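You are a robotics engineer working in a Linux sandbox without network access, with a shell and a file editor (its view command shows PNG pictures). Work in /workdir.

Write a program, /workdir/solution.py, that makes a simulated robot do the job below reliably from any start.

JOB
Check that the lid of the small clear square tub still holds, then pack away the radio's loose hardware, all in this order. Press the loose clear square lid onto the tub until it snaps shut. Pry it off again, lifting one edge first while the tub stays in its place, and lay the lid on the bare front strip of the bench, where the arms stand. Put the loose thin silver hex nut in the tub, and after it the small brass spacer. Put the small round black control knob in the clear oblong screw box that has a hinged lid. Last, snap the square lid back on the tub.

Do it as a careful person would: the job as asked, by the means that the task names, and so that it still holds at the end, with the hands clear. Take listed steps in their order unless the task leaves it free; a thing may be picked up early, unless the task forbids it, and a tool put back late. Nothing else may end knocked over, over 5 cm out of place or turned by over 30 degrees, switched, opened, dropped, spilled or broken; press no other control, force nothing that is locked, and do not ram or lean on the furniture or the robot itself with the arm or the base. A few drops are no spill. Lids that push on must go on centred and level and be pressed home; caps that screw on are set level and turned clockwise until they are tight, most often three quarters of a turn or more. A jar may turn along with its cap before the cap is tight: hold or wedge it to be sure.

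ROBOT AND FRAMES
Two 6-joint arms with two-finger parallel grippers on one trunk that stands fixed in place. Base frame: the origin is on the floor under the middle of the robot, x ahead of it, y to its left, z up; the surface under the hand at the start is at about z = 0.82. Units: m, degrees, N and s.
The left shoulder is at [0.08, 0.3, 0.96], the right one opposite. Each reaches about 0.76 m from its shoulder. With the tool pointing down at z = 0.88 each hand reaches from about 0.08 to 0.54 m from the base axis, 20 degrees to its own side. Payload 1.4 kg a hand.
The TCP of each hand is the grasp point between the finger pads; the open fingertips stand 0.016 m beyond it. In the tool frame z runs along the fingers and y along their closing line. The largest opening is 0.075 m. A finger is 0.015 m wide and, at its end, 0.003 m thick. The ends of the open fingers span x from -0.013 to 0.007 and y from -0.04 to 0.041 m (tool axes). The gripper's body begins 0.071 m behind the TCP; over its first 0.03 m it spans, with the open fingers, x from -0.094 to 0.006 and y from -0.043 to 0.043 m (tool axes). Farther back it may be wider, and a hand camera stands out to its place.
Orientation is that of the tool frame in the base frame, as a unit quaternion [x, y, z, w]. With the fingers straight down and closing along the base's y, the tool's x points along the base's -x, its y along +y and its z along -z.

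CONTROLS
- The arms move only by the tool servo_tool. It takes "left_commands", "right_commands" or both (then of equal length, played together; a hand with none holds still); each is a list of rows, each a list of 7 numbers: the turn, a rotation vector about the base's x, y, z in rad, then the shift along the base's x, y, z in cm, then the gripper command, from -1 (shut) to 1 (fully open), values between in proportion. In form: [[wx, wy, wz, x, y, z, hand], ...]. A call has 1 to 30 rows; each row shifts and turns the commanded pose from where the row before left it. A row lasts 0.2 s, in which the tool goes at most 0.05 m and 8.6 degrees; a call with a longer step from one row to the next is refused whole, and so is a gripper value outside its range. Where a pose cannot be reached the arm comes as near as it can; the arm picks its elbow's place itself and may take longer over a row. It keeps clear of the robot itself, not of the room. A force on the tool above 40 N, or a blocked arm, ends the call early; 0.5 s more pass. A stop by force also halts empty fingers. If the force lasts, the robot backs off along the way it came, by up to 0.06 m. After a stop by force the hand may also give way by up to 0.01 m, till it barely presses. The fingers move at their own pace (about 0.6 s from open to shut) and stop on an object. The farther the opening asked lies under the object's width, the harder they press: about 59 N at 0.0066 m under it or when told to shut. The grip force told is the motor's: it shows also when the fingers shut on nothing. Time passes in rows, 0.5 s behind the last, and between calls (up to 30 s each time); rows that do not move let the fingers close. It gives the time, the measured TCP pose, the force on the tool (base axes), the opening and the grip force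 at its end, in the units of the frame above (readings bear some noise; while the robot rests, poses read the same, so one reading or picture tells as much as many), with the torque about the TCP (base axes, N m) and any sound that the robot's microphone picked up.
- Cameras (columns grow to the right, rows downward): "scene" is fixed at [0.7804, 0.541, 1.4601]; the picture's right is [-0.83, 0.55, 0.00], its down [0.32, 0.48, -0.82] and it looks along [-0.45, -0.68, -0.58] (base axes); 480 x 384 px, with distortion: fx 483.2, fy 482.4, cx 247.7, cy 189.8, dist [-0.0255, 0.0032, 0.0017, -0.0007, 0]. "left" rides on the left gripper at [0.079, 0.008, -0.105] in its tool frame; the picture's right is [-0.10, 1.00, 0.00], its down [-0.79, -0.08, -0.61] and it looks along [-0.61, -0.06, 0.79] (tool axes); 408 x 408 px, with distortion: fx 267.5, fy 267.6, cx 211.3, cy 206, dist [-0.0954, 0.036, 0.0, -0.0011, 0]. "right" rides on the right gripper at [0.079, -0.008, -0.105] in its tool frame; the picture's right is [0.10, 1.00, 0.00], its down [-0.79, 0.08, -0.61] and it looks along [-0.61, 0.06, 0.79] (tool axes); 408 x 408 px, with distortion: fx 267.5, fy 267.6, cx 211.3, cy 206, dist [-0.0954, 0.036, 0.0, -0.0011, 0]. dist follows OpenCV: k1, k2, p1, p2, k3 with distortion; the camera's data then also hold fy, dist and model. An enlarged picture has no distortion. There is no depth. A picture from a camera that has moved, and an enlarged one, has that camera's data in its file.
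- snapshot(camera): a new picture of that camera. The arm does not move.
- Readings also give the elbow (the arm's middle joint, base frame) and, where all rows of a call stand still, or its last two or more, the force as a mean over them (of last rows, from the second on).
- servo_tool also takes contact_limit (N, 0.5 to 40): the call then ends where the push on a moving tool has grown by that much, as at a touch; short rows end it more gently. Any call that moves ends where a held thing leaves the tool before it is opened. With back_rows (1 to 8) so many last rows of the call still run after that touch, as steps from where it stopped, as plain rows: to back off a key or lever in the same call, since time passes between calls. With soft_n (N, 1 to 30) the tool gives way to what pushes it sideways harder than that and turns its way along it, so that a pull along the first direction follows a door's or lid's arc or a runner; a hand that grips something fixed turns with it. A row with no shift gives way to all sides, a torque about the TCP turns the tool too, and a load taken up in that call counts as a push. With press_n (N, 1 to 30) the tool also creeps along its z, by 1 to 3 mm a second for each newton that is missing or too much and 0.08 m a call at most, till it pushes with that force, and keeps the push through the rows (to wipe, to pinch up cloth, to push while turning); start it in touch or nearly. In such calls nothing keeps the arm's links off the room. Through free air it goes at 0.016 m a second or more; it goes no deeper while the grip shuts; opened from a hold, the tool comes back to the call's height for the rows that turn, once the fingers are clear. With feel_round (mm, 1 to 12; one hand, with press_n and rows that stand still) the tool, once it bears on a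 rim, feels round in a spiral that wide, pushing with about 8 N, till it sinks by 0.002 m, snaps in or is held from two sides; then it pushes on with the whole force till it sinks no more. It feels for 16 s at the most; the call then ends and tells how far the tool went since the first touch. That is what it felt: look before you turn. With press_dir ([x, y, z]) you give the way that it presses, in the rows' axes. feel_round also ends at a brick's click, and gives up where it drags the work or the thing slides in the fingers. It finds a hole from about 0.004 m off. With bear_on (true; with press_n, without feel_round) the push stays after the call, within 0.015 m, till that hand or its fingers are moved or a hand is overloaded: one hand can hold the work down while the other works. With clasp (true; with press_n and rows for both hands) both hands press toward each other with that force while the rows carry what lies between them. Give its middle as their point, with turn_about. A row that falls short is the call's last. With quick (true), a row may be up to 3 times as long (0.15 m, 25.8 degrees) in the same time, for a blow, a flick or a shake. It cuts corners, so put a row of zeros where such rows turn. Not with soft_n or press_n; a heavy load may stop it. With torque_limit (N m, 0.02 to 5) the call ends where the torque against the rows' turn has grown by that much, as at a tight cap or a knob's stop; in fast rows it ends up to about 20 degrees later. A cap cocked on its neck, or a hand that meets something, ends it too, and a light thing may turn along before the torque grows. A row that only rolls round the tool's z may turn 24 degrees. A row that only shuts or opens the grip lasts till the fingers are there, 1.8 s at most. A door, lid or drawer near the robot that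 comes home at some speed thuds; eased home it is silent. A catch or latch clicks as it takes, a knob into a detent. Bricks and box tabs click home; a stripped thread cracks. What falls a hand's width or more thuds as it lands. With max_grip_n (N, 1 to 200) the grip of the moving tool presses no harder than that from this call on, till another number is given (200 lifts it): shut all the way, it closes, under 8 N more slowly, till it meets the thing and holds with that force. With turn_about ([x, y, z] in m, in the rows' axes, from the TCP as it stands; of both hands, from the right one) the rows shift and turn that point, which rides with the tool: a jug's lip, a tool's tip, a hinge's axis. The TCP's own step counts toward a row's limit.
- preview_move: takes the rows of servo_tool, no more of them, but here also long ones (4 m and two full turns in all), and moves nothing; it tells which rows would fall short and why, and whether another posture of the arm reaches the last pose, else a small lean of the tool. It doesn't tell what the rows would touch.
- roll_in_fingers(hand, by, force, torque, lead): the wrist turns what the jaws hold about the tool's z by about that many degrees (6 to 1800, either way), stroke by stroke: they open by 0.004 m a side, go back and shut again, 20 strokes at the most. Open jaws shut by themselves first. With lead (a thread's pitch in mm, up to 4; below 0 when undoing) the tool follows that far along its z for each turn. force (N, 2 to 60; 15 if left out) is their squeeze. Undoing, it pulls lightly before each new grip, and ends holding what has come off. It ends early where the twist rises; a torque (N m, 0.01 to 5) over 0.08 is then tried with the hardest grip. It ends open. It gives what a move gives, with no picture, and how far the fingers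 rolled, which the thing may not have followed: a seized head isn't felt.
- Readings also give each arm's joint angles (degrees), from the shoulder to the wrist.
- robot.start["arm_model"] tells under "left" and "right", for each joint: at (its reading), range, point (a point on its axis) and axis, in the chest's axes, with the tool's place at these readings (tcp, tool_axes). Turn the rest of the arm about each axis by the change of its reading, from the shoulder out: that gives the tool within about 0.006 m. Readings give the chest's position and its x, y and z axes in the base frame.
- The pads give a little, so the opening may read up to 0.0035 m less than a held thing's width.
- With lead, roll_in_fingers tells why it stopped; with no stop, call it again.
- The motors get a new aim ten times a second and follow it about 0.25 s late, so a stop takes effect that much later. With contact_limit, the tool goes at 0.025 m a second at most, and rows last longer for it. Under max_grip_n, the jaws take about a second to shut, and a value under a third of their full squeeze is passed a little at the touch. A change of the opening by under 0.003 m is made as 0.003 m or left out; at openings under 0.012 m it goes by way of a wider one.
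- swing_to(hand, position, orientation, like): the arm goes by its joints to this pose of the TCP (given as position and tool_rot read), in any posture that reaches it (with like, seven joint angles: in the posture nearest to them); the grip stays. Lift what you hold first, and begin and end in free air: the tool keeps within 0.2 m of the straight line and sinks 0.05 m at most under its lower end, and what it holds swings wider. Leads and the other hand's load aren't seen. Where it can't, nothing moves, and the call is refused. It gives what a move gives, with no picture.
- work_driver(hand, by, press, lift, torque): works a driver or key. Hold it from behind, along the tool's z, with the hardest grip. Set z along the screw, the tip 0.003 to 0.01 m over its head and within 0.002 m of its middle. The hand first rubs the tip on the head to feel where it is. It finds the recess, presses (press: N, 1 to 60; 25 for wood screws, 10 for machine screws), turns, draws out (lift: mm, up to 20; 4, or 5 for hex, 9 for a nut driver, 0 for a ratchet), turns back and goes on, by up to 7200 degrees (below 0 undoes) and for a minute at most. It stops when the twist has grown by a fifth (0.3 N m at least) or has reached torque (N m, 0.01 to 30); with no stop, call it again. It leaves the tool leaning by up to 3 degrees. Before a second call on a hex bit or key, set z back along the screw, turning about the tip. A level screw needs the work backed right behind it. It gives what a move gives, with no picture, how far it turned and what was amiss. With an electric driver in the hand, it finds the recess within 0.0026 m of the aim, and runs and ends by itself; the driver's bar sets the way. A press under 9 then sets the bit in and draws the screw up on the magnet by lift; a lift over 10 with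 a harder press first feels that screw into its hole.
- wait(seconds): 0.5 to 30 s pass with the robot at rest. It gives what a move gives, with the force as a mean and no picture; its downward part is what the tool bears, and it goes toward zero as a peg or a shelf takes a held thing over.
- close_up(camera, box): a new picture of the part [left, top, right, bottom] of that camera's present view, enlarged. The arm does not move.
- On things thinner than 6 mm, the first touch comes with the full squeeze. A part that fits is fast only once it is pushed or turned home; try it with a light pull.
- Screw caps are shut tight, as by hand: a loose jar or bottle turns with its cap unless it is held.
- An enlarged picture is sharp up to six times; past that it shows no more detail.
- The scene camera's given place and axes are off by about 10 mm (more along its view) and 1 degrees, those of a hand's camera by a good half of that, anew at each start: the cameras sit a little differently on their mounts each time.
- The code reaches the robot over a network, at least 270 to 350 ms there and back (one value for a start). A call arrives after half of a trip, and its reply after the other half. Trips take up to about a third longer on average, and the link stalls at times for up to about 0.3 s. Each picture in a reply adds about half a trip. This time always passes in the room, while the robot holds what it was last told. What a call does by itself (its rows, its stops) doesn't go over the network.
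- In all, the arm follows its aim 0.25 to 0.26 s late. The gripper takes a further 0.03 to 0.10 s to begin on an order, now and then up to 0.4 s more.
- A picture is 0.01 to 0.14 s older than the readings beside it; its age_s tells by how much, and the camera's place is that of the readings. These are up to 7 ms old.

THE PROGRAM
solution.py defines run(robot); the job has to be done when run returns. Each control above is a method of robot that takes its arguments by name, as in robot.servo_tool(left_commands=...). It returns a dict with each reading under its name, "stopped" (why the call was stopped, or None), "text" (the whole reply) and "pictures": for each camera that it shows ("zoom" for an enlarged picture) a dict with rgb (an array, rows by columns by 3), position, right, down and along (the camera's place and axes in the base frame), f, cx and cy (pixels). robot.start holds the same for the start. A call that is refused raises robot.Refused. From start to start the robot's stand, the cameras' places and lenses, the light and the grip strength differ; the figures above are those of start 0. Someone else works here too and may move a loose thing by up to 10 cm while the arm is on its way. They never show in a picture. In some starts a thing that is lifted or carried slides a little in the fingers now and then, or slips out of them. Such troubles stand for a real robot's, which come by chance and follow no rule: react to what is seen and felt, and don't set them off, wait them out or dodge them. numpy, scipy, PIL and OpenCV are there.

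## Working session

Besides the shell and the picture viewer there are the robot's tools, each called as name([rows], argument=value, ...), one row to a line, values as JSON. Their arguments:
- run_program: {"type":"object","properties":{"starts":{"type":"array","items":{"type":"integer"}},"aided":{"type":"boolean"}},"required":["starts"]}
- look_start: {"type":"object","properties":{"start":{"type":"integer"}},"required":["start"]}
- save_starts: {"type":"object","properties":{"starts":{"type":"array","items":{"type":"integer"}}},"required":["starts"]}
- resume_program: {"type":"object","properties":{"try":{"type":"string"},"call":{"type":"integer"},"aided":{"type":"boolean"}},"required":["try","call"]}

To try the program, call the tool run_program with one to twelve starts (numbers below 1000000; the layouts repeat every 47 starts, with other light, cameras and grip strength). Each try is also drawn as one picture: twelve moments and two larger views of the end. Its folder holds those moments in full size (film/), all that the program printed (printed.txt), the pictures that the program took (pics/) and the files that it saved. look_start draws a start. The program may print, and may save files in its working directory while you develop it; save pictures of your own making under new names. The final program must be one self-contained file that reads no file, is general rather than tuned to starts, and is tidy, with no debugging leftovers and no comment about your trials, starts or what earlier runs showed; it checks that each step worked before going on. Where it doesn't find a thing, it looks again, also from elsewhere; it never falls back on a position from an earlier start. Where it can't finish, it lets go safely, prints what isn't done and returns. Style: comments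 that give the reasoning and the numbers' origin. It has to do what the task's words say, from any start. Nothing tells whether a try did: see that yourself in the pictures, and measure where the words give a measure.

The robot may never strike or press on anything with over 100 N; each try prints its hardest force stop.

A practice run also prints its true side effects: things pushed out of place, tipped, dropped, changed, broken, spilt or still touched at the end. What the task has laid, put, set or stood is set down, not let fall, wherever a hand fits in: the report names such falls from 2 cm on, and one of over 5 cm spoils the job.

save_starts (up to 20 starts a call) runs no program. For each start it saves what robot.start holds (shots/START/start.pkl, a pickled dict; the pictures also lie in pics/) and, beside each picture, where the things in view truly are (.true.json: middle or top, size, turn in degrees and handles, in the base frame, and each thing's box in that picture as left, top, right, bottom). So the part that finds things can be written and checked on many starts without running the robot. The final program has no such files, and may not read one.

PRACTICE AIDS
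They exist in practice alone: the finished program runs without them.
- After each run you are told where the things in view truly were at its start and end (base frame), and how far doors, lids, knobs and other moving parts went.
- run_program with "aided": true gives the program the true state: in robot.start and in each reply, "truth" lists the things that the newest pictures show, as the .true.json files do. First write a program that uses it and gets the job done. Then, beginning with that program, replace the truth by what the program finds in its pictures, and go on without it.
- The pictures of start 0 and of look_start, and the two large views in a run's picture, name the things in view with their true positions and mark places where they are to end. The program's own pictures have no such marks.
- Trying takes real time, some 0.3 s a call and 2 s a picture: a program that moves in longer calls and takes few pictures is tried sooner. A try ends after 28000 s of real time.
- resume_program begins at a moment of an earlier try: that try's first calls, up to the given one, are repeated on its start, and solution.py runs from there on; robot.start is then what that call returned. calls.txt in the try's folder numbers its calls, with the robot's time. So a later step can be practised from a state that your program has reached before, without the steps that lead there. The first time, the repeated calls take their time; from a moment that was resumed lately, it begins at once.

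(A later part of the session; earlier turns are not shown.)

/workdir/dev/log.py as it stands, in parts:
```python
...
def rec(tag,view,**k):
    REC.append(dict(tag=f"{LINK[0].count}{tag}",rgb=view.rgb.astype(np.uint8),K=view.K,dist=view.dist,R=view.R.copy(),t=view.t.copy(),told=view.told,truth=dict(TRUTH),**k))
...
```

run_program(starts=[24,3], aided=true)

```text
start 24: the program ran to its end; ended at 567 s after 312 calls; force stops 1, the hardest at 40 N; side effects: none; picture: runs/027_start24/film.png
truly, at the start (base frame, m): clear nut tub middle [0.42, -0.04, 0.832], turned -90.0 degrees; thin hex nut middle [0.445, -0.22, 0.821], turned -90.0 degrees; brass spacer middle [0.465, 0.08, 0.823], turned -90.0 degrees; spare control knob middle [0.54, 0.14, 0.827], turned -90.0 degrees; clear screw box middle [0.723, -0.014, 0.834], turned -72.0 degrees; tester's sliding jaw middle [0.584, 0.286, 0.842], slid to -0.0 (shut 0.0, open 0.006); black AA cell middle [0.555, 0.41, 0.829], turned 2.0 degrees; cell tester middle [0.599, 0.32, 0.833], turned -90.0 degrees; purple AA cell middle [0.555, 0.43, 0.829], turned 0.0 degrees; orange AA cell middle [0.555, 0.45, 0.829], turned -2.0 degrees; blue cell tray middle [0.555, 0.46, 0.827], turned -90.0 degrees; clear tub lid middle [0.35, 0.08, 0.822], turned -90.0 degrees; red AA cell middle [0.555, 0.47, 0.829], turned 2.0 degrees; battery pack middle [0.605, -0.207, 0.829], turned -89.0 degrees; back cover middle [0.61, -0.216, 0.824], turned -89.0 degrees; blue AA cell middle [0.555, 0.49, 0.829], turned 0.0 degrees
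truly, at the end (base frame, m): clear nut tub middle [0.418, -0.032, 0.832], turned -93.0 degrees; brass spacer middle [0.427, -0.022, 0.824], turned -94.0 degrees; spare control knob middle [0.339, 0.197, 0.827], turned -92.0 degrees; clear screw box middle [0.723, -0.014, 0.834], turned -72.0 degrees; black AA cell middle [0.555, 0.41, 0.829], turned 2.0 degrees; purple AA cell middle [0.555, 0.43, 0.829], turned 0.0 degrees; orange AA cell middle [0.555, 0.45, 0.829], turned -2.0 degrees; blue cell tray middle [0.555, 0.46, 0.827], turned -90.0 degrees; red AA cell middle [0.555, 0.47, 0.829], turned 2.0 degrees; tester's sliding jaw middle [0.584, 0.286, 0.842], slid to -0.0 (shut 0.0, open 0.006); blue AA cell middle [0.555, 0.49, 0.829], turned 0.0 degrees; clear tub lid middle [0.339, 0.077, 0.822], turned -93.0 degrees; green AA cell middle [0.555, 0.51, 0.829], turned -2.0 degrees; cell tester middle [0.599, 0.32, 0.833], turned -90.0 degrees; battery pack middle [0.605, -0.207, 0.829], turned -89.0 degrees; back cover middle [0.61, -0.216, 0.824], turned -89.0 degrees
truly, parts that move: tester's sliding jaw slides from 0 (shut) to 6 (open) mm: -0 at the start, -0 to -0 on the way, -0 at the end; clear screw box lid turns from 0 (shut) to 175 (open) degrees: 95 at the start, 95 to 95 on the way, 95 at the end; scale's tare key slides from 0 (shut) to 2 (open) mm: -0 at the start, -0 to -0 on the way, -0 at the end
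200.4 839.7] h-0 l25 tip2.7 F [0.5 0.1 1.4]
   #269 480s drop plan left [ 2.7  0.  12.8] ('fall 14', array([718.4,   3.2, 845.2]), array([24.1, 74.9, 28.7, 16.3, 88. ,  0.4]))
   #271 489s move l 2 [  0.   0. 100.] miss [-3.2 -1.8  0.7] slack [ 1.6  -1.26 -1.83  2.49  2.11  0.8 ] F [ 3.1 -1.7  2.9]
Trouble while trying to put the knob in the screw box: the left arm cannot reach [0.7 0.  0.9].
   #274 493s at l [335.3 204.1 854.5] h0 l25 tip17.5 miss [ 1.3  4.1 -1.2] [0.2 0.  0.6]
   #277 496s release knob est [338.5 200.3 827.6] [true [340. 202. 828.] y-91.0 t0 z[0.821, 0.835]]
   #278 498s grip 28 gap 28.4 l [335.3 200.8 839.8] h-0 l25 tip2.8 F [0.5 0.  2.4]
   #280 500s move l 2 [-1.3 -0.8 45.9] miss [0.9 3.  0.4] slack [ 1.12 -1.69 -1.75  2.65  2.45  0.53] F [ 5.7 -1.8  0.1]
   #281 503s at l [298.4 361.9 949.9] h0 l1 tip113.8 miss [-1.6  1.9 -0.1] [-0.4  0.7  0. ]
   #282 504s drop plan left [ 0.  0. 12.] ('fall 17', array([719.5,   5. , 847.9]), array([23.8, 74.9, 28.4, 16.7, 86.8, -2. ]))
   #282 504s drop plan right [ 0.  0. 12.] ('fall 26', array([725.4, -28.5, 857. ]), array([ 17.8,  78.2,  23.8,  21.6,  66.3, -37.8]))
   #282 504s grip plan knob left (0, 25, 0.017)
   #284 521s at l [348.4 200.7 881.2] h0 l23 tip44.1 miss [-1.4  0.4 -0.9] [1.8 1.6 0.2]
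   #286 521s see knob ok 0.91 [338.8 202.3 827. ] y0.0 rise0.0 [true [340. 202. 827.] y-91.0 t0 z[0.82, 0.834]]
   #287 526s grip 31 gap 29.9 l [348.2 201.5 880.3] h0 l23 tip43.2 F [ 2.4 -0.4  1.5]
   #296 537s settle l True [ 0.3 -0.1  0.2] [ 0.   0.3 -0.2]
   #297 539s grip 0 gap 16.5 l [333.8 203.3 840.6] h-0 l24 tip3.5 F [-0.5  0.3  0.3]
   #297 539s drop plan left [ 1.   0.  14.4] ('fall 15', array([718.8,   0.8, 845.9]), array([24.4, 74.4, 29.5, 16. , 88.5,  2.2]))
   #299 549s move l 2 [  0.   0. 100.] miss [-4.3 -1.2 -0.8] slack [ 1.48 -1.31 -1.7   2.28  1.93  0.59] F [ 4.2 -1.2  0.5]
Trouble while trying to put the knob in the screw box: the left arm cannot reach [0.7 0.  0.9].
   #302 553s at l [332.9 200.5 855.9] h-0 l25 tip18.9 miss [ 0.9  0.5 -0.6] [ 0.  -0.4  0. ]
   #305 556s release knob est [337.7 197.  827.2] [true [339. 197. 827.] y-92.0 t1 z[0.82, 0.834]]
   #306 558s grip 28 gap 28.4 l [331.8 197.2 839.6] h-1 l24 tip2.5 F [-1.3  1.4  1.4]
   #308 560s move l 2 [ 0.2  2.8 47. ] miss [0.1 0.9 1.8] slack [ 1.6  -1.71 -1.03  2.03  2.64  0.69] F [ 4.2 -2.1  0.3]
   #309 563s at l [301.4 357.8 951.6] h-0 l0 tip115.6 miss [ 1.4 -2.2  1.6] [-0.4  0.1 -0. ]
#312 567s NOT DONE real 1006

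start 3: the program ran to its end; ended at 780 s after 455 calls; force stops 0; side effects: none; picture: runs/027_start3/film.png
truly, at the start (base frame, m): clear nut tub middle [0.47, -0.04, 0.832], turned -90.0 degrees; brass spacer middle [0.515, 0.08, 0.823], turned -90.0 degrees; spare control knob middle [0.59, 0.14, 0.827], turned -90.0 degrees; clear screw box middle [0.773, -0.014, 0.834], turned -72.0 degrees; clear tub lid middle [0.4, 0.08, 0.822], turned -90.0 degrees; tester's sliding jaw middle [0.634, 0.286, 0.842], slid to -0.0 (shut 0.0, open 0.006); cell tester middle [0.649, 0.32, 0.833], turned -90.0 degrees; blue cell tray middle [0.605, 0.46, 0.827], turned -90.0 degrees; battery pack middle [0.655, -0.207, 0.829], turned -89.0 degrees; back cover middle [0.66, -0.216, 0.824], turned -89.0 degrees; precision screwdriver middle [0.735, -0.316, 0.825], turned -131.0 degrees; small hex driver middle [0.743, -0.372, 0.826], turned -154.0 degrees; green filter board middle [0.65, -0.53, 0.826], turned -82.0 degrees; open radio middle [0.66, -0.044, 0.845], turned -90.0 degrees; silicone work mat middle [0.718, -0.108, 0.822], turned -87.0 degrees; silver hex key middle [0.753, -0.157, 0.822], turned 71.0 degrees
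truly, at the end (base frame, m): clear nut tub middle [0.468, -0.035, 0.832], turned -87.0 degrees; thin hex nut middle [0.455, -0.04, 0.822], turned -59.0 degrees; brass spacer middle [0.477, -0.028, 0.824], turned 3.0 degrees; spare control knob middle [0.378, 0.156, 0.827], turned -90.0 degrees; clear screw box middle [0.773, -0.014, 0.834], turned -72.0 degrees; clear tub lid middle [0.383, -0.165, 0.822], turned -179.0 degrees; black AA cell middle [0.605, 0.41, 0.829], turned 2.0 degrees; blue cell tray middle [0.605, 0.46, 0.827], turned -90.0 degrees; tester's sliding jaw middle [0.634, 0.286, 0.842], slid to -0.0 (shut 0.0, open 0.006); cell tester middle [0.649, 0.32, 0.833], turned -90.0 degrees; green filter board middle [0.65, -0.53, 0.826], turned -82.0 degrees; battery pack middle [0.655, -0.207, 0.829], turned -89.0 degrees; back cover middle [0.66, -0.216, 0.824], turned -89.0 degrees; steel dish middle [0.6, -0.635, 0.834], turned -90.0 degrees; scale's tare key middle [0.704, 0.461, 0.84], slid to -0.0 (shut 0.0, open 0.002); small hex driver middle [0.743, -0.372, 0.826], turned -154.0 degrees
truly, parts that move: tester's sliding jaw slides from 0 (shut) to 6 (open) mm: -0 at the start, -0 to -0 on the way, -0 at the end; clear screw box lid turns from 0 (shut) to 175 (open) degrees: 95 at the start, 95 to 95 on the way, 95 at the end; scale's tare key slides from 0 (shut) to 2 (open) mm: -0 at the start, -0 to -0 on the way, -0 at the end
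-0.2 -0.2]
   #417 701s drop plan left [ 4.2 -0.  14.6] ('fall 40', array([756.1,   4.7, 871. ]), array([ 23.5,  79.1,  26.1,   5.6,  84.1, -36.3]))
Trouble while trying to put the knob in the screw box: the left arm cannot reach [0.7 0.  1. ].
   #421 713s at l [377.7 159.4 857.6] h-1 l25 tip20.6 miss [-1.4 -0.8 -0.4] [-0.4  0.3 -0.5]
   #424 715s release knob est [381.2 160.1 826.6] [true [379. 156. 827.] y-90.0 t0 z[0.82, 0.834]]
   #425 717s grip 29 gap 28.6 l [378.7 160.2 841.2] h-0 l25 tip4.1 F [0.6 0.6 1.7]
   #427 720s move l 2 [ 0.4 -0.1 46.8] miss [-1.4  1.5 -0.2] slack [ 1.07 -4.18  1.63 -0.89  0.77  0.01] F [ 3.9 -2.6  1.1]
   #428 722s at l [301.7 361.1 951.9] h0 l2 tip115.8 miss [1.7 1.1 1.9] [-1.3  1.1  0.3]
   #429 724s drop plan left [ 0.  0. 12.] ('fall 44', array([755.7,   4.8, 875.4]), array([ 23.7,  79.4,  25.9,   5.1,  85.2, -36.8]))
   #429 724s drop plan right [ 0.  0. 12.] ('fall 44', array([770.1, -40.4, 875.4]), array([ 16.6,  78.6,  27. ,   4.9,  66.3, -41.8]))
   #429 724s grip plan knob left (0, 25, 0.017)
   #432 740s move l 2 [  90.4 -200.8  -71. ] miss [-0.8  1.3 -2.1] slack [ 0.95 -4.22  1.6  -1.03  0.61 -0.43] F [ 5.2 -3.9  0.3]
   #432 740s at l [391.7 161.4 880. ] h-0 l24 tip42.9 miss [-0.8  1.3 -2.1] [-1.5  1.1 -0.2]
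   #434 740s see knob ok 0.90 [381.5 160.1 827. ] y0.0 rise0.0 [true [379. 156. 827.] y-90.0 t0 z[0.82, 0.834]]
   #435 746s grip 31 gap 29.9 l [391.5 160.4 879.8] h-0 l24 tip42.7 F [-0.7 -0.8 -1.2]
   #438 750s settle l True [ 0.1 -0.2 -0.7] [-0.7  0.6  0.3]
   #439 752s grip 0 gap 16.7 l [377.4 159.9 839.1] h0 l24 tip2.1 F [-2.7  2.7  0.4]
   #439 752s drop plan left [ 1.3 -0.1 12.7] ('fall 43', array([755.5,   4.9, 874. ]), array([ 23.6,  79.3,  25.8,   5.4,  85.6, -36.3]))
   #441 761s move l 2 [  0.   0. 100.] miss [-2.6 -0.5 -1.3] slack [ 1.2  -3.98  1.44 -0.92  0.82 -0.59] F [ 2.5 -0.6  0.7]
Trouble while trying to put the knob in the screw box: the left arm cannot reach [0.7 0.  1. ].
   #444 766s at l [376.8 161.  853.4] h-0 l24 tip16.4 miss [-0.6  0.7 -1.7] [-0.   0.3 -0.3]
   #447 768s release knob est [382.3 160.2 827.4] [true [378. 156. 827.] y-90.0 t0 z[0.82, 0.834]]
   #448 770s grip 29 gap 28.6 l [378.  160.5 839.3] h1 l24 tip2.3 F [-0.5  1.3  1.2]
   #451 776s move l 2 [-82.  201.1  64. ] miss [-1.3  0.8 -7.2] slack [ 0.19 -4.39  0.32  0.69 -1.05 -0.97] F [3.1 2.7 0.4]
   #451 776s at l [298.7 360.8 942.8] h-1 l3 tip106.8 miss [-1.3  0.8 -7.2] [ 2.6  0.6 -0.9]
#454 780s NOT DONE real 1393
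```

```bash
cd /workdir; cut -c1-200 runs/027_start24/printed.txt | head -150
```

```text
#0 0s === STEP 0 look over the bench real 0
   #11 12s move l 2 [112.3   2.3   0.7] miss [ 0.4 -0.4 -2.2] slack [-0.29 -1.03  0.41 -0.18  0.35 -0.23] F [ 6.1 -3.7  0.4]
   #17 20s at l [299.6 360.6 954.5] h-0 l0 tip118.5 miss [-0.4  0.6  4.5] [-0.1 -0.  -0. ]
   #33 38s at r [ 300.5 -360.6  953.1] h0 l0 tip117.1 miss [ 0.5 -0.6  3.1] [ 0.1 -0.1  0.1]
   rescale 0.9979 12
   #37 60s at r [ 303.2 -360.8  952. ] h-0 l1 tip116.0 miss [ 3.2 -0.8  2. ] [ 0.2 -0.5 -0.1]
   #39 60s see tub ok 0.98 [420.6 -39.1 844. ] y0.6 rise0.2 [true [420. -40. 832.] y-90.0 t0 z[0.82, 0.844]]
   #39 60s see lid ok 0.97 [349.4  80.4 824.5] y0.5 rise-0.3 [true [350.  80. 822.] y-90.0 t0 z[0.82, 0.824]]
   #39 60s see nut ok 0.94 [ 447.3 -218.4  822. ] y0.7 rise0.0 [true [ 445. -220.  821.] y-90.0 t0 z[0.82, 0.822]]
   #39 60s see spacer ok 0.91 [464.9  80.9 823. ] y90.0 rise0.0 [true [465.  80. 823.] y-90.0 t0 z[0.82, 0.826]]
   #39 60s see knob ok 0.88 [538.7 141.7 827. ] y0.0 rise0.0 [true [540. 140. 827.] y-90.0 t0 z[0.82, 0.834]]
   #42 60s see screw box ok 0.75 [725.   -9.2 846. ] y108.8 rise2.7 [true [723. -14. 834.] y-72.0 t0 z[0.821, 0.846]]
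   front 0.25194946667384316
#42 60s === STEP 1 snap the lid on the tub real 168
   #42 60s grip plan lid left (0, 25, 0.063)
   #44 94s at l [359.2  78.7 880.5] h0 l24 tip43.5 miss [-1.4 -1.7 -1.5] [-0.3  0.9 -0.1]
   #46 94s see lid ok 1.00 [349.6  80.6 824.5] y0.4 rise0.0 [true [350.  80. 822.] y-90.0 t0 z[0.82, 0.824]]
   #49 99s settle l True [ 0.5 -0.  -1. ] [ 0.1 -0.3  0.2]
   #51 102s grip 0 gap 62.1 l [347.4  83.8 836.6] h0 l25 tip-0.5 F [-2.7  0.9  5.3]
   #53 106s at l [435.8 -39.3 886.7] h1 l25 tip49.7 miss [2.4 0.  1.2] [-0.  -0.2  0.2]
   #55 106s see tub ok 0.77 [420.5 -38.9 844. ] y0.5 rise-0.1 [true [420. -40. 832.] y-90.0 t0 z[0.82, 0.844]]
   #58 109s lid in hand moved [-0.   0.4  0.5] [-0.7 -0.1 -0.1] est [421.8 -38.1 852.3] [true [422. -39. 855.] y-90.0 t1 z[0.852, 0.857]]
   #61 116s settle l True [-0.4  0.3 -0.5] [-0.2 -0.1 -0. ]
   #62 118s settle l True [-0.4  0.5 -0.4] [-0.3 -0.1 -0. ]
   #63 119s push l [415.4 -37.6 856.5] h-1 l25 tip19.5 F[ 3.1 -2.2  5.8] T[1.1 0.9 0.1] g62.1 
   #64 120s push l [415.1 -36.8 855.3] h-0 l25 tip18.3 F[ 1.5 -2.6  8. ] T[0.4 0.  0.4] g62.1 
   #65 122s HEARD snap
   #65 122s push l [413.2 -37.1 853.3] h-1 l25 tip16.2 F[ 2.1 -2.2 11.2] T[ 2.1  1.2 -0.1] g62.1 
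   #66 123s push l [412.7 -35.4 851.9] h-1 l24 tip14.9 F[-2.2  1.7 14.3] T[ 0.  -1.2 -0.2] g62.1 
   #67 126s push l [415.9 -37.1 856.8] h-1 l25 tip19.8 F[-2.5  3.1 -0.2] T[ 0.6 -0.5  0. ] g62.1 [true [418. -38. 832.] y-91.0 t0 z[0.82, 0.844]] [true [418. -38. 843.] y-91.0 t0 z[0.84, 0.846]]
   #69 126s release lid est [418.4 -36.7 842.1] [true [418. -38. 843.] y-91.0 t0 z[0.84, 0.846]]
   #73 130s see shut tub ok 0.89 [417.8 -37.2 845.2] y-0.7 rise-0.6 [true [418. -38. 843.] y-91.0 t0 z[0.841, 0.845]]
#73 130s === STEP 2 pry the lid off and lay it on the front strip real 265
   #74 135s at l [419.   11.4 908.4] h-91 l45 tip72.8 miss [ 0.6  0.6 -0.7] [ 0.1  0.9 -0.1]
   #76 135s see shut tub ok 0.84 [418.4 -37.5 845.2] y-0.8 rise-0.6 [true [418. -38. 843.] y-91.0 t0 z[0.841, 0.845]]
   #78 141s move r 2 [119.1 281.2 -48.6] miss [2.6 2.9 0.3] slack [ 0.4  -0.87  1.08 -0.63 -0.11  0.66] F [4.6 0.1 0.4]
   #78 141s at r [423.3 -77.1 903.6] h90 l47 tip68.6 miss [2.6 2.9 0.3] [ 0.2 -0.5  0.4]
   #80 141s see shut tub ok 0.87 [418.3 -39.2 845.2] y-0.7 rise-0.1 [true [418. -38. 843.] y-91.0 t0 z[0.841, 0.845]]
   #83 147s settle l True [-0.8 -0.3 -0.8] [-0.2  0.4 -0.1]
   #88 153s settle r True [ 0.4  0.2 -0.2] [-0.1  0.2  0.1]
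   #89 155s grip 0 gap 62.1 l [419.9 -10.5 853.6] h-91 l45 tip18.0 F [-0.2  0.3  0.7]
   #90 161s grip 0 gap 63.5 r [423.1 -62.9 848.1] h89 l47 tip13.0 F [-0.6 -0.7 -0.7]
   #91 162s push r [422.7 -62.5 847.8] h89 l47 tip12.7 F[ 2.3 -0.6 -0.2] T[ 0.3 -1.6  1.4] g63.5 | l [418.9 -11.2 853.6] h-91 l45 tip18.0 F[-3.4  3.6  0.9] T[-0.7  1.  -1.4] g62.1 
   #92 164s push r [422.4 -63.2 847.5] h89 l47 tip12.4 F[ 0.3 -0.6  0.2] T[-0.2 -3.7  0.1] g63.2 | l [420.  -10.3 854.1] h-91 l45 tip18.5 F[ 1.5 -0.2  1.9] T[0.8 4.8 0. ] g62.1 
   #93 166s push r [422.1 -63.2 847.1] h89 l47 tip12.1 F[ 0.2 -0.2  0.2] T[-0.1 -6.2 -0.1] g63.2 | l [420.4 -10.5 854.2] h-91 l45 tip18.7 F[ 2.9 -0.5  0.8] T[ 1.1  6.5 -0.6] g62.1 
   #94 167s push r [422.  -63.6 847. ] h89 l47 tip12.0 F[-1.4 -0.6  0. ] T[ 0.  -8.4  0.4] g63.2 | l [420.5 -10.5 854.2] h-91 l45 tip18.6 F[ 1.   0.2 -0.4] T[ 0.9  8.2 -0.6] g62.1 
   #95 168s push r [421.3 -63.2 847. ] h89 l47 tip12.0 F[ 1.2  0.3 -0.1] T[  0.1 -10.1   0.9] g63.2 | l [421.  -10.4 853.9] h-91 l45 tip18.3 F[-0.4  1.1  0. ] T[ 0.2 10.1 -0.7] g62.1 
   #96 170s push r [421.  -62.8 847.2] h89 l47 tip12.2 F[-0.7 -1.5 -0.9] T[  0.2 -11.9   0.1] g63.2 | l [421.3 -10.4 854.1] h-91 l45 tip18.5 F[ 1.7 -0.2  0.8] T[ 1.1 11.8 -0.3] g62.1 
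   #97 172s HEARD pop
   #97 172s push r [420.3 -68.3 848.5] h86 l47 tip13.7 F[ 4.8 -1.1  1.2] T[-0.1 -3.2 -0.2] g61.5 | l [425.8 -14.5 857.8] h-93 l45 tip22.4 F[-3.2  3.   0.8] T[ 1.3  3.  -1.3] g62.1 
   #98 174s push r [424.9 -63.5 847.9] h89 l47 tip12.9 F[-0.5  0.4 -0.3] T[-0.3 -0.8 -2. ] g61.5 | l [417.7 -12.7 863.1] h-91 l48 tip28.2 F[ 4.7 -1.8 -1.9] T[-0.6  1.9  0.9] g62.1 [true [422. -42. 833
   #101 178s move l 2 [ 0.1  5.  20. ] miss [-5.5  4.6 -8.9] slack [ 0.13 -2.42 -1.05 -1.11 -1.48 -0.93] F [ 0.8 -0.9 -6.3]
   #104 182s move r 2 [  7.2 -28.8  26.8] miss [-1.2 -2.4  0.4] slack [ 0.49 -0.53 -0.17  1.52 -3.01 -0.15] F [-0.3  0.8 -0.2]
   #107 188s move r 2 [-125.8 -270.    70.9] miss [ 0.5 -0.6  0.6] slack [ 0.26 -4.04  2.51 -0.62 -2.42  0.79] F [ 3.7 -2.2  1.1]
   #107 188s at r [ 300.5 -360.6  950.6] h0 l0 tip114.6 miss [ 0.5 -0.6  0.6] [-0.4  0.2  0.1]
   #110 193s move l 2 [  3.2  -3.1 -20.4] miss [-1.6  1.7 -5.2] slack [ 0.33 -2.76 -0.5   0.5  -1.14  0.06] F [ 1.   0.4 -2.7]
   #110 193s at l [336.  109.9 846.3] h-92 l45 tip10.7 miss [-1.6  1.7 -5.2] [ 0.7  0.8 -0.1]
   #113 195s release lid est [339.1  79.  824.7] [true [339.  77. 825.] y-93.0 t0 z[0.822, 0.827]]
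   #117 202s move l 2 [  1.7 -39.5   1.8] miss [0.2 1.3 2.1] slack [ 0.15 -2.02 -1.19  0.85 -0.87 -0.58] F [ 3.6 -1.5 -0.5]
   #117 202s at l [339.   69.  884.2] h-91 l25 tip47.1 miss [0.2 1.3 2.1] [0.  0.3 0.3]
   #119 202s see lid ok 0.97 [339.3  77.7 824.5] y-2.5 rise-0.2 [true [339.  77. 822.] y-93.0 t0 z[0.82, 0.824]]
#119 202s === STEP 3 put the nut in the tub real 414
   #119 202s grip plan nut right (0, 20, 0.014)
   #121 210s at l [302.4 360.6 952.1] h-0 l1 tip116.1 miss [2.4 0.6 2.1] [ 0.7  0.4 -0.2]
   #123 214s move r 2 [159.7 142.  -68.2] miss [ 5.4 -0.1 -3.2] slack [ 1.   -4.53  4.18 -2.95 -1.36  1.49] F [ 8.4  2.  -1.1]
   #123 214s at r [ 464.8 -218.3  878.9] h1 l20 tip41.8 miss [ 5.4 -0.1 -3.2] [-0.3  0.2  0.1]
   #125 214s see nut ok 0.93 [ 447.2 -218.2  822. ] y0.6 rise0.0 [true [ 445. -220.  821.] y-90.0 t0 z[0.82, 0.822]]
   #126 218s grip 28 gap 28.1 r [ 461.3 -216.2  881.2] h1 l20 tip44.1 F [4.  0.2 0.6]
   #128 221s STOPPED stopped in row 3 (right hand): the force on the tool passed its limit at 40 N (the readings are from after the stop); the commanded pose is now the measured one
Trouble while trying to put the nut in the tub: stopped in row 3 (right hand): the force on the tool passed its limit at 40 N (the readings are from after the stop); the commanded pose is now the meas
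   #131 225s move r 2 [ 0.   0.  35.4] miss [-4.7 -0.9 -4.8] slack [-0.33  0.51  0.54 -0.36  0.14  0.05] F [1.  0.4 2.6]
   #133 229s move r 2 [-138.1 -140.2   82.6] miss [6.8 1.9 0.3] slack [ 0.25  0.5   0.01 -0.84 -0.01  0.59] F [-4.8 -0.5 -1.3]
   #133 229s at r [ 306.8 -358.1  950.3] h-0 l2 tip114.1 miss [6.8 1.9 0.3] [-0.3 -2.3 -0. ]
   #134 230s grip plan nut right (0, 20, 0.014)
   #136 236s at r [ 462.  -219.1  879.6] h0 l21 tip42.5 miss [ 2.7 -1.  -2.5] [-0.3 -0.9 -0.5]
   #138 236s see nut ok 0.93 [ 447.1 -218.3  822. ] y0.5 rise0.0 [true [ 445. -220.  821.] y-90.0 t0 z[0.82, 0.822]]
   #139 240s grip 28 gap 27.5 r [ 463.5 -219.1  878.8] h0 l21 tip41.7 F [-2.9 -0.3  0.8]
   #141 243s move r 2 [-19.4   0.9 -22.7] miss [-1.1  0.8 -0.6] slack [-0.14  0.59 -0.75  0.41  0.03 -0.1 ] F [-8.  -0.6 -0.1]
   #143 245s move r 2 [  1.1  -0.8 -14.4] miss [ 0.5 -0.2  2. ] slack [-0.22 -0.81 -0.48 -0.01 -0.03 -0.42] F [-2.   0.3 -1.9]
   #144 246s settle r True [-0.   0.4  0.6] [ 0.2 -0.1  0. ]
   #146 251s grip 0 gap 0.0 r [ 443.3 -217.2  838.4] h1 l20 tip1.3 F [-1.6 -0.4  5. ]
Trouble while trying to put the nut in the tub: the fingers have not caught the nut.
   #147 252s grip 12 gap 11.9 r [ 443.6 -216.1  838.1] h1 l20 tip1.0 F [-2.2 -0.1  4.1]
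   #150 256s move r 2 [ 0.   0.  34.1] miss [-1.3 -0.1  1.2] slack [-0.29  0.69  0.69 -0.18  0.21 -0.17] F [1.5 0.  2.7]
   #151 259s at r [ 295.2 -360.3  951.2] h0 l1 tip115.2 miss [-4.8 -0.3  1.2] [0.4 0.6 0. ]
   #152 261s grip plan nut right (0, 20, 0.014)
   #154 267s at r [ 459.7 -217.5  881.9] h1 l20 tip44.8 miss [ 0.5  0.7 -0.2] [0.5 0.3 0.2]
   #156 267s see nut ok 0.90 [ 449.7 -217.5  822. ] y0.3 rise0.0 [true [ 447. -219.  821.] y-90.0 t0 z[0.82, 0.822]]
   #157 273s grip 28 gap 27.0 r [ 462.1 -217.   883. ] h-0 l20 tip45.9 F [-1.9 -1.8  0.7]
   #160 276s settle r True [-0.5  0.2  0.2] [ 0.  -0.  -0.1]
   #162 280s grip 0 gap 12.8 r [ 450.4 -216.5  836.6] h0 l21 tip-0.5 F [0.9 1.5 3.1]
   #164 284s at r [427.9 -36.1 883.1] h-0 l21 tip46.0 miss [-2.3  3.3  1. ] [0.4 0.5 0.3]
   #166 284s see tub ok 1.00 [418.3 -30.5 844. ] y87.4 rise-0.1 [true [418. -32. 832.] y-93.0 t0 z[0.82, 0.844]]
   #167 287s settle r True [-0.7 -0.5 -3.5] [-0.6  0.4 -0.3]
   #168 289s settle r True [-0.3  1.5  0.1] [ 0.5  0.1 -0.1]
   #169 289s release nut est [405.  -31.4 825.1] [true [408. -32. 825.] y-61.0 t1 z[0.824, 0.827]]
   #170 291s grip 20 gap 19.7 r [405.7 -30.9 839.7] h-1 l21 tip2.6 F [0.1 0.7 2.2]
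   #175 296s see tub ok 1.00 [418.4 -30.4 844. ] y87.4 rise0.0 [true [418. -32. 832.] y-93.0 t0 z[0.82, 0.844]]
   #177 296s see nut ok 0.62 [409.1 -30.6 822. ] y-30.0 rise0.0 [true [408. -32. 822.] y-61.0 t0 z[0.821, 0.823]]
#177 296s === STEP 4 put the spacer in the tub real 552
   #177 296s grip plan spacer left (180, 20, 0.006)
   #179 305s at r [ 299.2 -364.3  952.3] h-0 l0 tip116.2 miss [-0.8 -4.3  2.3] [-0.2  0.4 -0.2]
   #181 310s move l 2 [ 162.2 -291.7  -70.1] miss [-6.   2.7 -7.8] slack [-0.22 -2.35 -1.08  0.57 -1.03 -0.1 ] F [ 8.1 -3.4  0. ]
   #181 310s at l [458.9  71.6 874.3] h-90 l18 tip37.2 miss [-6.   2.7 -7.8] [ 1.8  0.9 -0.1]
   #183 310s see spacer ok 0.92 [464.7  80.9 823. ] y90.0 rise0.0 [true [465.  80. 823.] y-90.0 t0 z[0.82, 0.826]]
   #184 313s grip 20 gap 20.0 l [460.3  72.1 877. ] h-90 l19 tip39.9 F [ 2.8 -0.6 -0.5]
   #187 317s settle l True [ 0.2  0.5 -0.3] [ 0.2  0.6 -0.2]
   #189 320s grip 0 gap 5.2 l [467.4  83.6 836. ] h-90 l20 tip-1.1 F [ 5.3 -3.1  3.2]
   #191 324s at l [419.3 -41.6 882.5] h-93 l19 tip45.4 miss [1.5 0.9 0.4] [0.4 0.1 0.1]
   #193 324s see tub ok 0.90 [418.4 -30.5 844. ] y87.3 rise-0.2 [true [418. -32. 832.] y-93.0 t0 z[0.82, 0.844]]
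   #194 327s settle l True [-0.9 -1.1 -2.4] [ 0.3  0.7 -0.3]
   #197 331s settle l True [ 3.  -1.4 -0.5] [-0.3 -0.4  0.1]
   #198 331s release spacer est [428.2 -20.  827.1] [true [427. -22. 826.] y-94.0 t0 z[0.823, 0.829]]
   #199 333s grip 13 gap 13.3 l [428.2 -16.9 840. ] h-92 l20 tip2.9 F [-1.1  0.5 -1.2]
   #202 337s move l 2 [ -8.5 -25.    5.3] miss [-2.8 -0.1 -5.7] slack [-0.2  -1.03  0.02 -0.08 -0.88 -0.12] F [ 3.7 -3.   2.7]
   #205 339s see tub ok 1.00 [418.5 -30.6 844. ] y87.4 rise-0.1 [true [418. -32. 832.] y-93.0 t0 z[0.82, 0.844]]
   #207 339s see spacer ok 0.79 [427.6 -23.8 823. ] y86.4 rise0.0 [true [427. -22. 824.] y-94.0 t0 z[0.821, 0.827]]
#207 339s === STEP 5 put the knob in the screw box real 622
   #207 339s drop plan left [ 0.  0. 12.] ('fall 17', array([718.5,   4.7, 848.3]), None)
   #207 339s drop plan right [ 0.  0. 12.] ('fall 26', array([725.4, -28.5, 857. ]), array([ 17.8,  78.2,  23.8,  21.6,  66.3, -37.8]))
   #207 339s grip plan knob left (0, 25, 0.017)
   #209 356s at l [548.7 141.  878.2] h-0 l24 tip41.2 miss [-1.3 -0.7 -3.8] [ 0.6  1.1 -0. ]
   #211 356s see knob ok 0.91 [539.4 141.7 827. ] y0.0 rise0.0 [true [540. 140. 827.] y-90.0 t0 z[0.82, 0.834]]
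   #212 361s grip 31 gap 31.3 l [548.9 139.9 881. ] h-0 l24 tip43.9 F [-0.5 -0.4 -1.4]
   #222 373s settle l True [ 0.7  0.7 -0.4] [-0.1  0.2 -0.4]
   #223 375s grip 0 gap 16.5 l [538.1 141.7 841.1] h-0 l25 tip4.0 F [-0.3  1.   0.4]
   #223 375s drop plan left [ 4.8 -0.  13.3] ('fall 13', array([717.4,   3.9, 843.6]), array([24.4, 74.8, 29.1, 16.1, 89.4,  1.4]))
   #225 384s move l 2 [  0.   0. 100.] miss [-1.1 -9.   9.2] slack [ 0.92 -1.33 -3.09  1.93  1.49  0.17] F [ 3.9 -1.4 -0.9]
Trouble while trying to put the knob in the screw box: the left arm cannot reach [0.7 0.  0.9].
   #229 390s move l 2 [  3.3   2.7 -16.8] miss [ 1.8 -8.1 -1.7] slack [ 1.26 -3.1  -2.09  2.39  1.49  0.46] F [-2.   2.4 -3.6]
   #229 390s at l [337.5 192.  855.3] h-2 l25 tip18.3 miss [ 1.8 -8.1 -1.7] [-2.5  0.8 -1. ]
   #232 393s release knob est [335.8 197.7 827. ] [true [336. 197. 827.] y-92.0 t1 z[0.82, 0.834]]
   #233 395s grip 28 gap 28.4 l [334.8 198.3 841.6] h-1 l25 tip4.6 F [-0.9 -0.6  0.1]
   #235 398s move l 2 [ 0.8  1.8 45.5] miss [-3.9  2.  -3.6] slack [ 1.6  -2.62 -1.17  2.84  2.08  0.56] F [ 5.6 -1.3  0.1]
   #236 400s at l [300.7 356.1 952.3] h-0 l2 tip116.3 miss [ 0.7 -3.9  2.3] [-2.3  0.7 -0.1]
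   #237 402s drop plan left [ 0.  0. 12.] ('fall 17', array([719. ,   3.7, 848. ]), array([24.2, 74.9, 28.6, 16.4, 87.6,  0.1]))
   #237 402s drop plan right [ 0.  0. 12.] ('fall 26', array([725.4, -28.5, 857. ]), array([ 17.8,  78.2,  23.8,  21.6,  66.3, -37.8]))
   #237 402s grip plan knob left (0, 25, 0.017)
   #240 417s move l 2 [  45.5 -158.7  -70.9] miss [-2.7 -3.7 -1.8] slack [ 0.79 -2.53 -1.37  1.67  1.51 -0.16] F [ 0.7 -1.4 -1.1]
   #240 417s at l [344.3 193.6 880.2] h-2 l24 tip43.2 miss [-2.7 -3.7 -1.8] [-1.9  1.  -0.5]
   #242 417s see knob ok 0.92 [335.  197.1 827. ] y0.0 rise0.0 [true [336. 197. 827.] y-92.0 t0 z[0.82, 0.834]]
   #243 423s grip 31 gap 30.2 l [344.9 192.4 880.2] h-2 l24 tip43.2 F [-0.2 -0.6 -1.4]
   #245 426s settle l True [ 0.2 -0.7 -1.3] [0.1 0.3 0.1]
   #246 428s grip 0 gap 16.8 l [331.2 196.8 837.7] h0 l25 tip0.7 F [-2.   0.8  1.1]
   #246 428s drop plan left [ 1.1  0.  11.3] ('fall 16', array([718.2,   3.9, 847.4]), array([23.9, 74.9, 28.6, 16.3, 87.2, -0.2]))
   #248 437s move l 2 [  0.   0. 100.] miss [-4.9  1.5 -0.7] slack [ 1.33 -1.36 -1.88  2.52  2.14  0.75] F [-0.3 -0.9  0.1]
Trouble while trying to put the knob in the screw box: the left arm cannot reach [0.7 0.  0.9].
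   #251 441s at l [332.3 200.1 852.7] h0 l25 tip15.6 miss [-0.9  0.1 -1. ] [ 0.   0.1 -0.3]
   #254 444s release knob est [338.  200.3 826.4] [true [339. 201. 827.] y-92.0 t0 z[0.82, 0.834]]
   #255 446s grip 29 gap 28.7 l [334.2 200.7 836.5] h1 l25 tip-0.5 F [ 0.9 -1.2  1.8]
```

```bash
cd /workdir; python3 - <<'EOF'
import pickle,numpy as np
np.set_printoptions(precision=2,suppress=True,linewidth=200,sign=' ',floatmode='fixed')
for run,arm in (('027_start3','right'),):
    F=pickle.load(open(f'runs/{run}/rec.pkl','rb'))['fr']
    print(run,arm)
    for f in [f for f in F if f['arm']==arm][:62]:
        m=np.degrees(f['moved']); s=np.degrees(f['slack'])
        print(f"{f['n']:4d}",np.degrees(f['q'][1:3]).round().astype(int),' '.join(f"{x:5.2f}{'+' if d>.5 else '-' if d<-.5 else ' '}" for x,d in zip(s,m)))
EOF
grep -n "STEP\|Trouble\|STOPPED\|HEARD\|text" runs/027_start3/printed.txt | cut -c1-200
```

```text
027_start3 right
  18 [ 16  93]  0.10+ -0.49- -0.47-  0.19+ -0.38   0.27+
  22 [   1  110]  0.26+ -0.27-  0.45+ -0.55- -0.25   0.62+
  24 [ 16  94]  0.15+  0.11+  0.06-  0.23+  0.30   0.50+
  26 [ 28  76] -0.21-  0.40+ -0.37- -0.22-  0.33+ -0.38-
  28 [ 33  68] -0.32-  0.50+ -0.09- -0.57-  0.27+ -0.49-
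  30 [ 27  78]  0.09- -0.54- -0.22+  0.38+ -0.36-  0.12-
  31 [ 27  77]  0.32  -0.70  -0.23  -0.11  -0.35   0.27+
  33 [   4  107]  0.15- -0.07- -0.37+  0.64+ -0.44- -0.13-
  34 [ 33  69]  0.15+  0.35+ -0.51- -0.11-  0.47+  0.31+
  37 [   5  106] -0.24- -0.59-  0.37+  0.47+ -0.63- -0.23-
  78 [ 47  60]  0.25+ -0.26+  1.31- -0.98-  0.09+  0.49+
  79 [ 47  62]  0.32  -1.21   1.00+ -0.68- -0.58   0.55 
  83 [ 44  71]  0.36+ -1.67-  1.88+ -1.39-  0.02+  0.45+
  84 [ 44  74]  0.38   0.39   1.53+ -1.13- -0.49   0.00 
  87 [ 43  70]  0.19  -1.22-  0.44- -0.35+ -0.47   0.24 
  88 [ 40  72]  0.02- -1.83-  1.45+ -0.77- -0.64- -0.16-
  91 [ 37  79]  0.45+ -1.43-  1.12+ -0.34-  0.06+  0.62+
  94 [ 38  81] -0.15  -0.03+  1.66+ -1.06- -0.93- -0.38-
 105 [ 37  80] -0.21  -1.65-  0.51- -0.54+ -0.76-  0.45 
 106 [ 38  74] -0.16-  0.90+  0.23-  0.42+ -0.69  -0.29 
 107 [ 40  73] -0.09  -0.28+  0.94- -0.61+ -0.19  -0.05 
 110 [ 37  81]  0.55  -1.34-  1.27+ -1.06- -0.46-  0.62 
 113 [ 38  82]  0.28+  0.07+  1.11+ -0.70- -0.05+  0.50+
 133 [ 39  71] -0.20-  0.07+  0.11-  0.37+ -0.68  -0.04-
 136 [   6  105] -0.57- -0.89-  0.90+  0.40+ -0.76- -0.60-
 137 [   5  106]  0.10+ -1.00-  0.90+ -0.43- -0.84   0.27+
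 141 [  22  103]  0.36+  0.81+ -0.54-  0.14- -0.48- -0.30-
 146 [  25  110]  0.46   0.54+  0.37+ -0.04- -0.28-  0.06+
 147 [  24  110]  0.46  -0.95- -0.60   0.63   0.40  -0.13-
 148 [  28  108]  0.38+  0.43+ -0.27-  0.04-  0.36+  0.09+
 167 [  22  109] -0.09- -1.48-  0.28+  0.20+ -2.45  -0.20-
 168 [  22  109]  0.41  -1.41  -0.03  -0.98  -2.36-  0.33 
 169 [   8  104]  1.05- -3.20-  0.21-  0.59+ -0.27+  0.66+
 170 [   5  106]  1.37  -3.51-  1.25+ -0.46- -0.65-  0.89 
 187 [  13  116]  1.88+ -1.20+  0.37+ -0.49-  1.92+  0.67+
 188 [  10  116]  1.95+ -2.34-  0.60+ -0.78   1.73+  0.58 
 192 [  12  122]  1.94+ -1.72+  0.98+ -0.66-  1.73+  0.37+
 193 [  11  123]  1.58- -2.54-  0.48+ -0.31   1.40-  0.22-
 194 [  13  125]  1.78+ -1.19+  0.43+ -0.39-  1.52+  0.50 
 200 [  10  120]  1.92  -2.43-  0.20- -0.23+  1.76   0.39 
 201 [   9  121]  1.60- -2.39-  0.74+ -0.36-  1.21-  0.35-
 202 [  11  123]  2.05+ -1.31+  0.62+ -0.46-  1.69+  0.52 
 207 [   8  119]  2.10  -2.21- -0.26-  0.27+  1.90   0.84 
 208 [  10  116]  1.31- -1.12+ -0.14-  0.29   1.08- -0.02-
 212 [ 34  82]  0.95- -1.52+  1.60- -1.53+  0.54- -0.04-
 216 [ 33  91]  1.41+ -3.28-  2.49+ -2.17-  1.20+  0.24 
 217 [ 33  94]  1.04- -1.46   2.44+ -1.76-  0.77-  0.03 
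 222 [ 31  89]  1.39  -3.14-  1.56- -1.27+  1.23   0.07 
 223 [ 44  66]  1.32+ -0.82+  0.36- -0.56+  1.67+  0.09+
 226 [ 38  78]  1.52+ -2.02-  0.54+ -0.85-  1.89+  0.16+
 231 [ 38  74]  1.38  -2.38- -0.00- -0.48+  1.03- -0.07 
 232 [ 38  76]  1.11  -1.93-  0.08+ -0.28-  1.76+ -0.15 
 233 [ 44  63]  0.84- -0.76+ -0.17- -0.01+  0.89- -0.40-
 240 [ 32  69]  1.11- -2.39-  1.02+ -0.56+  1.04- -0.29-
 244 [   5  106]  0.71- -3.03-  0.54+  0.84+ -0.82- -0.24-
1:#0 0s === STEP 0 look over the bench real 0
14:#42 61s === STEP 1 snap the lid on the tub real 176
23:Trouble while trying to snap the lid on the tub: the lid sits askew in the fingers.
56:   #127 216s HEARD snap
62:#135 224s === STEP 2 pry the lid off and lay it on the front strip real 453
80:   #161 273s HEARD pop
92:Trouble while trying to pry the lid off and lay it on the front strip: the left arm cannot reach [ 0.4 -0.2  0.9].
106:#210 342s === STEP 3 put the nut in the tub real 665
127:#242 387s === STEP 4 put the spacer in the tub real 738
136:Trouble while trying to put the spacer in the tub: something keeps the fingers from the spacer.
152:Trouble while trying to put the spacer in the tub: row 1 steps farther than a row can; nothing moved.
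178:#344 541s === STEP 5 put the knob in the screw box real 979
192:Trouble while trying to put the knob in the screw box: the left arm cannot reach [0.7 0.  1. ].
209:Trouble while trying to put the knob in the screw box: the left arm cannot reach [0.7 0.  1. ].
227:Trouble while trying to put the knob in the screw box: the left arm cannot reach [0.7 0.  1. ].
244:Trouble while trying to put the knob in the screw box: the left arm cannot reach [0.7 0.  1. ].
```

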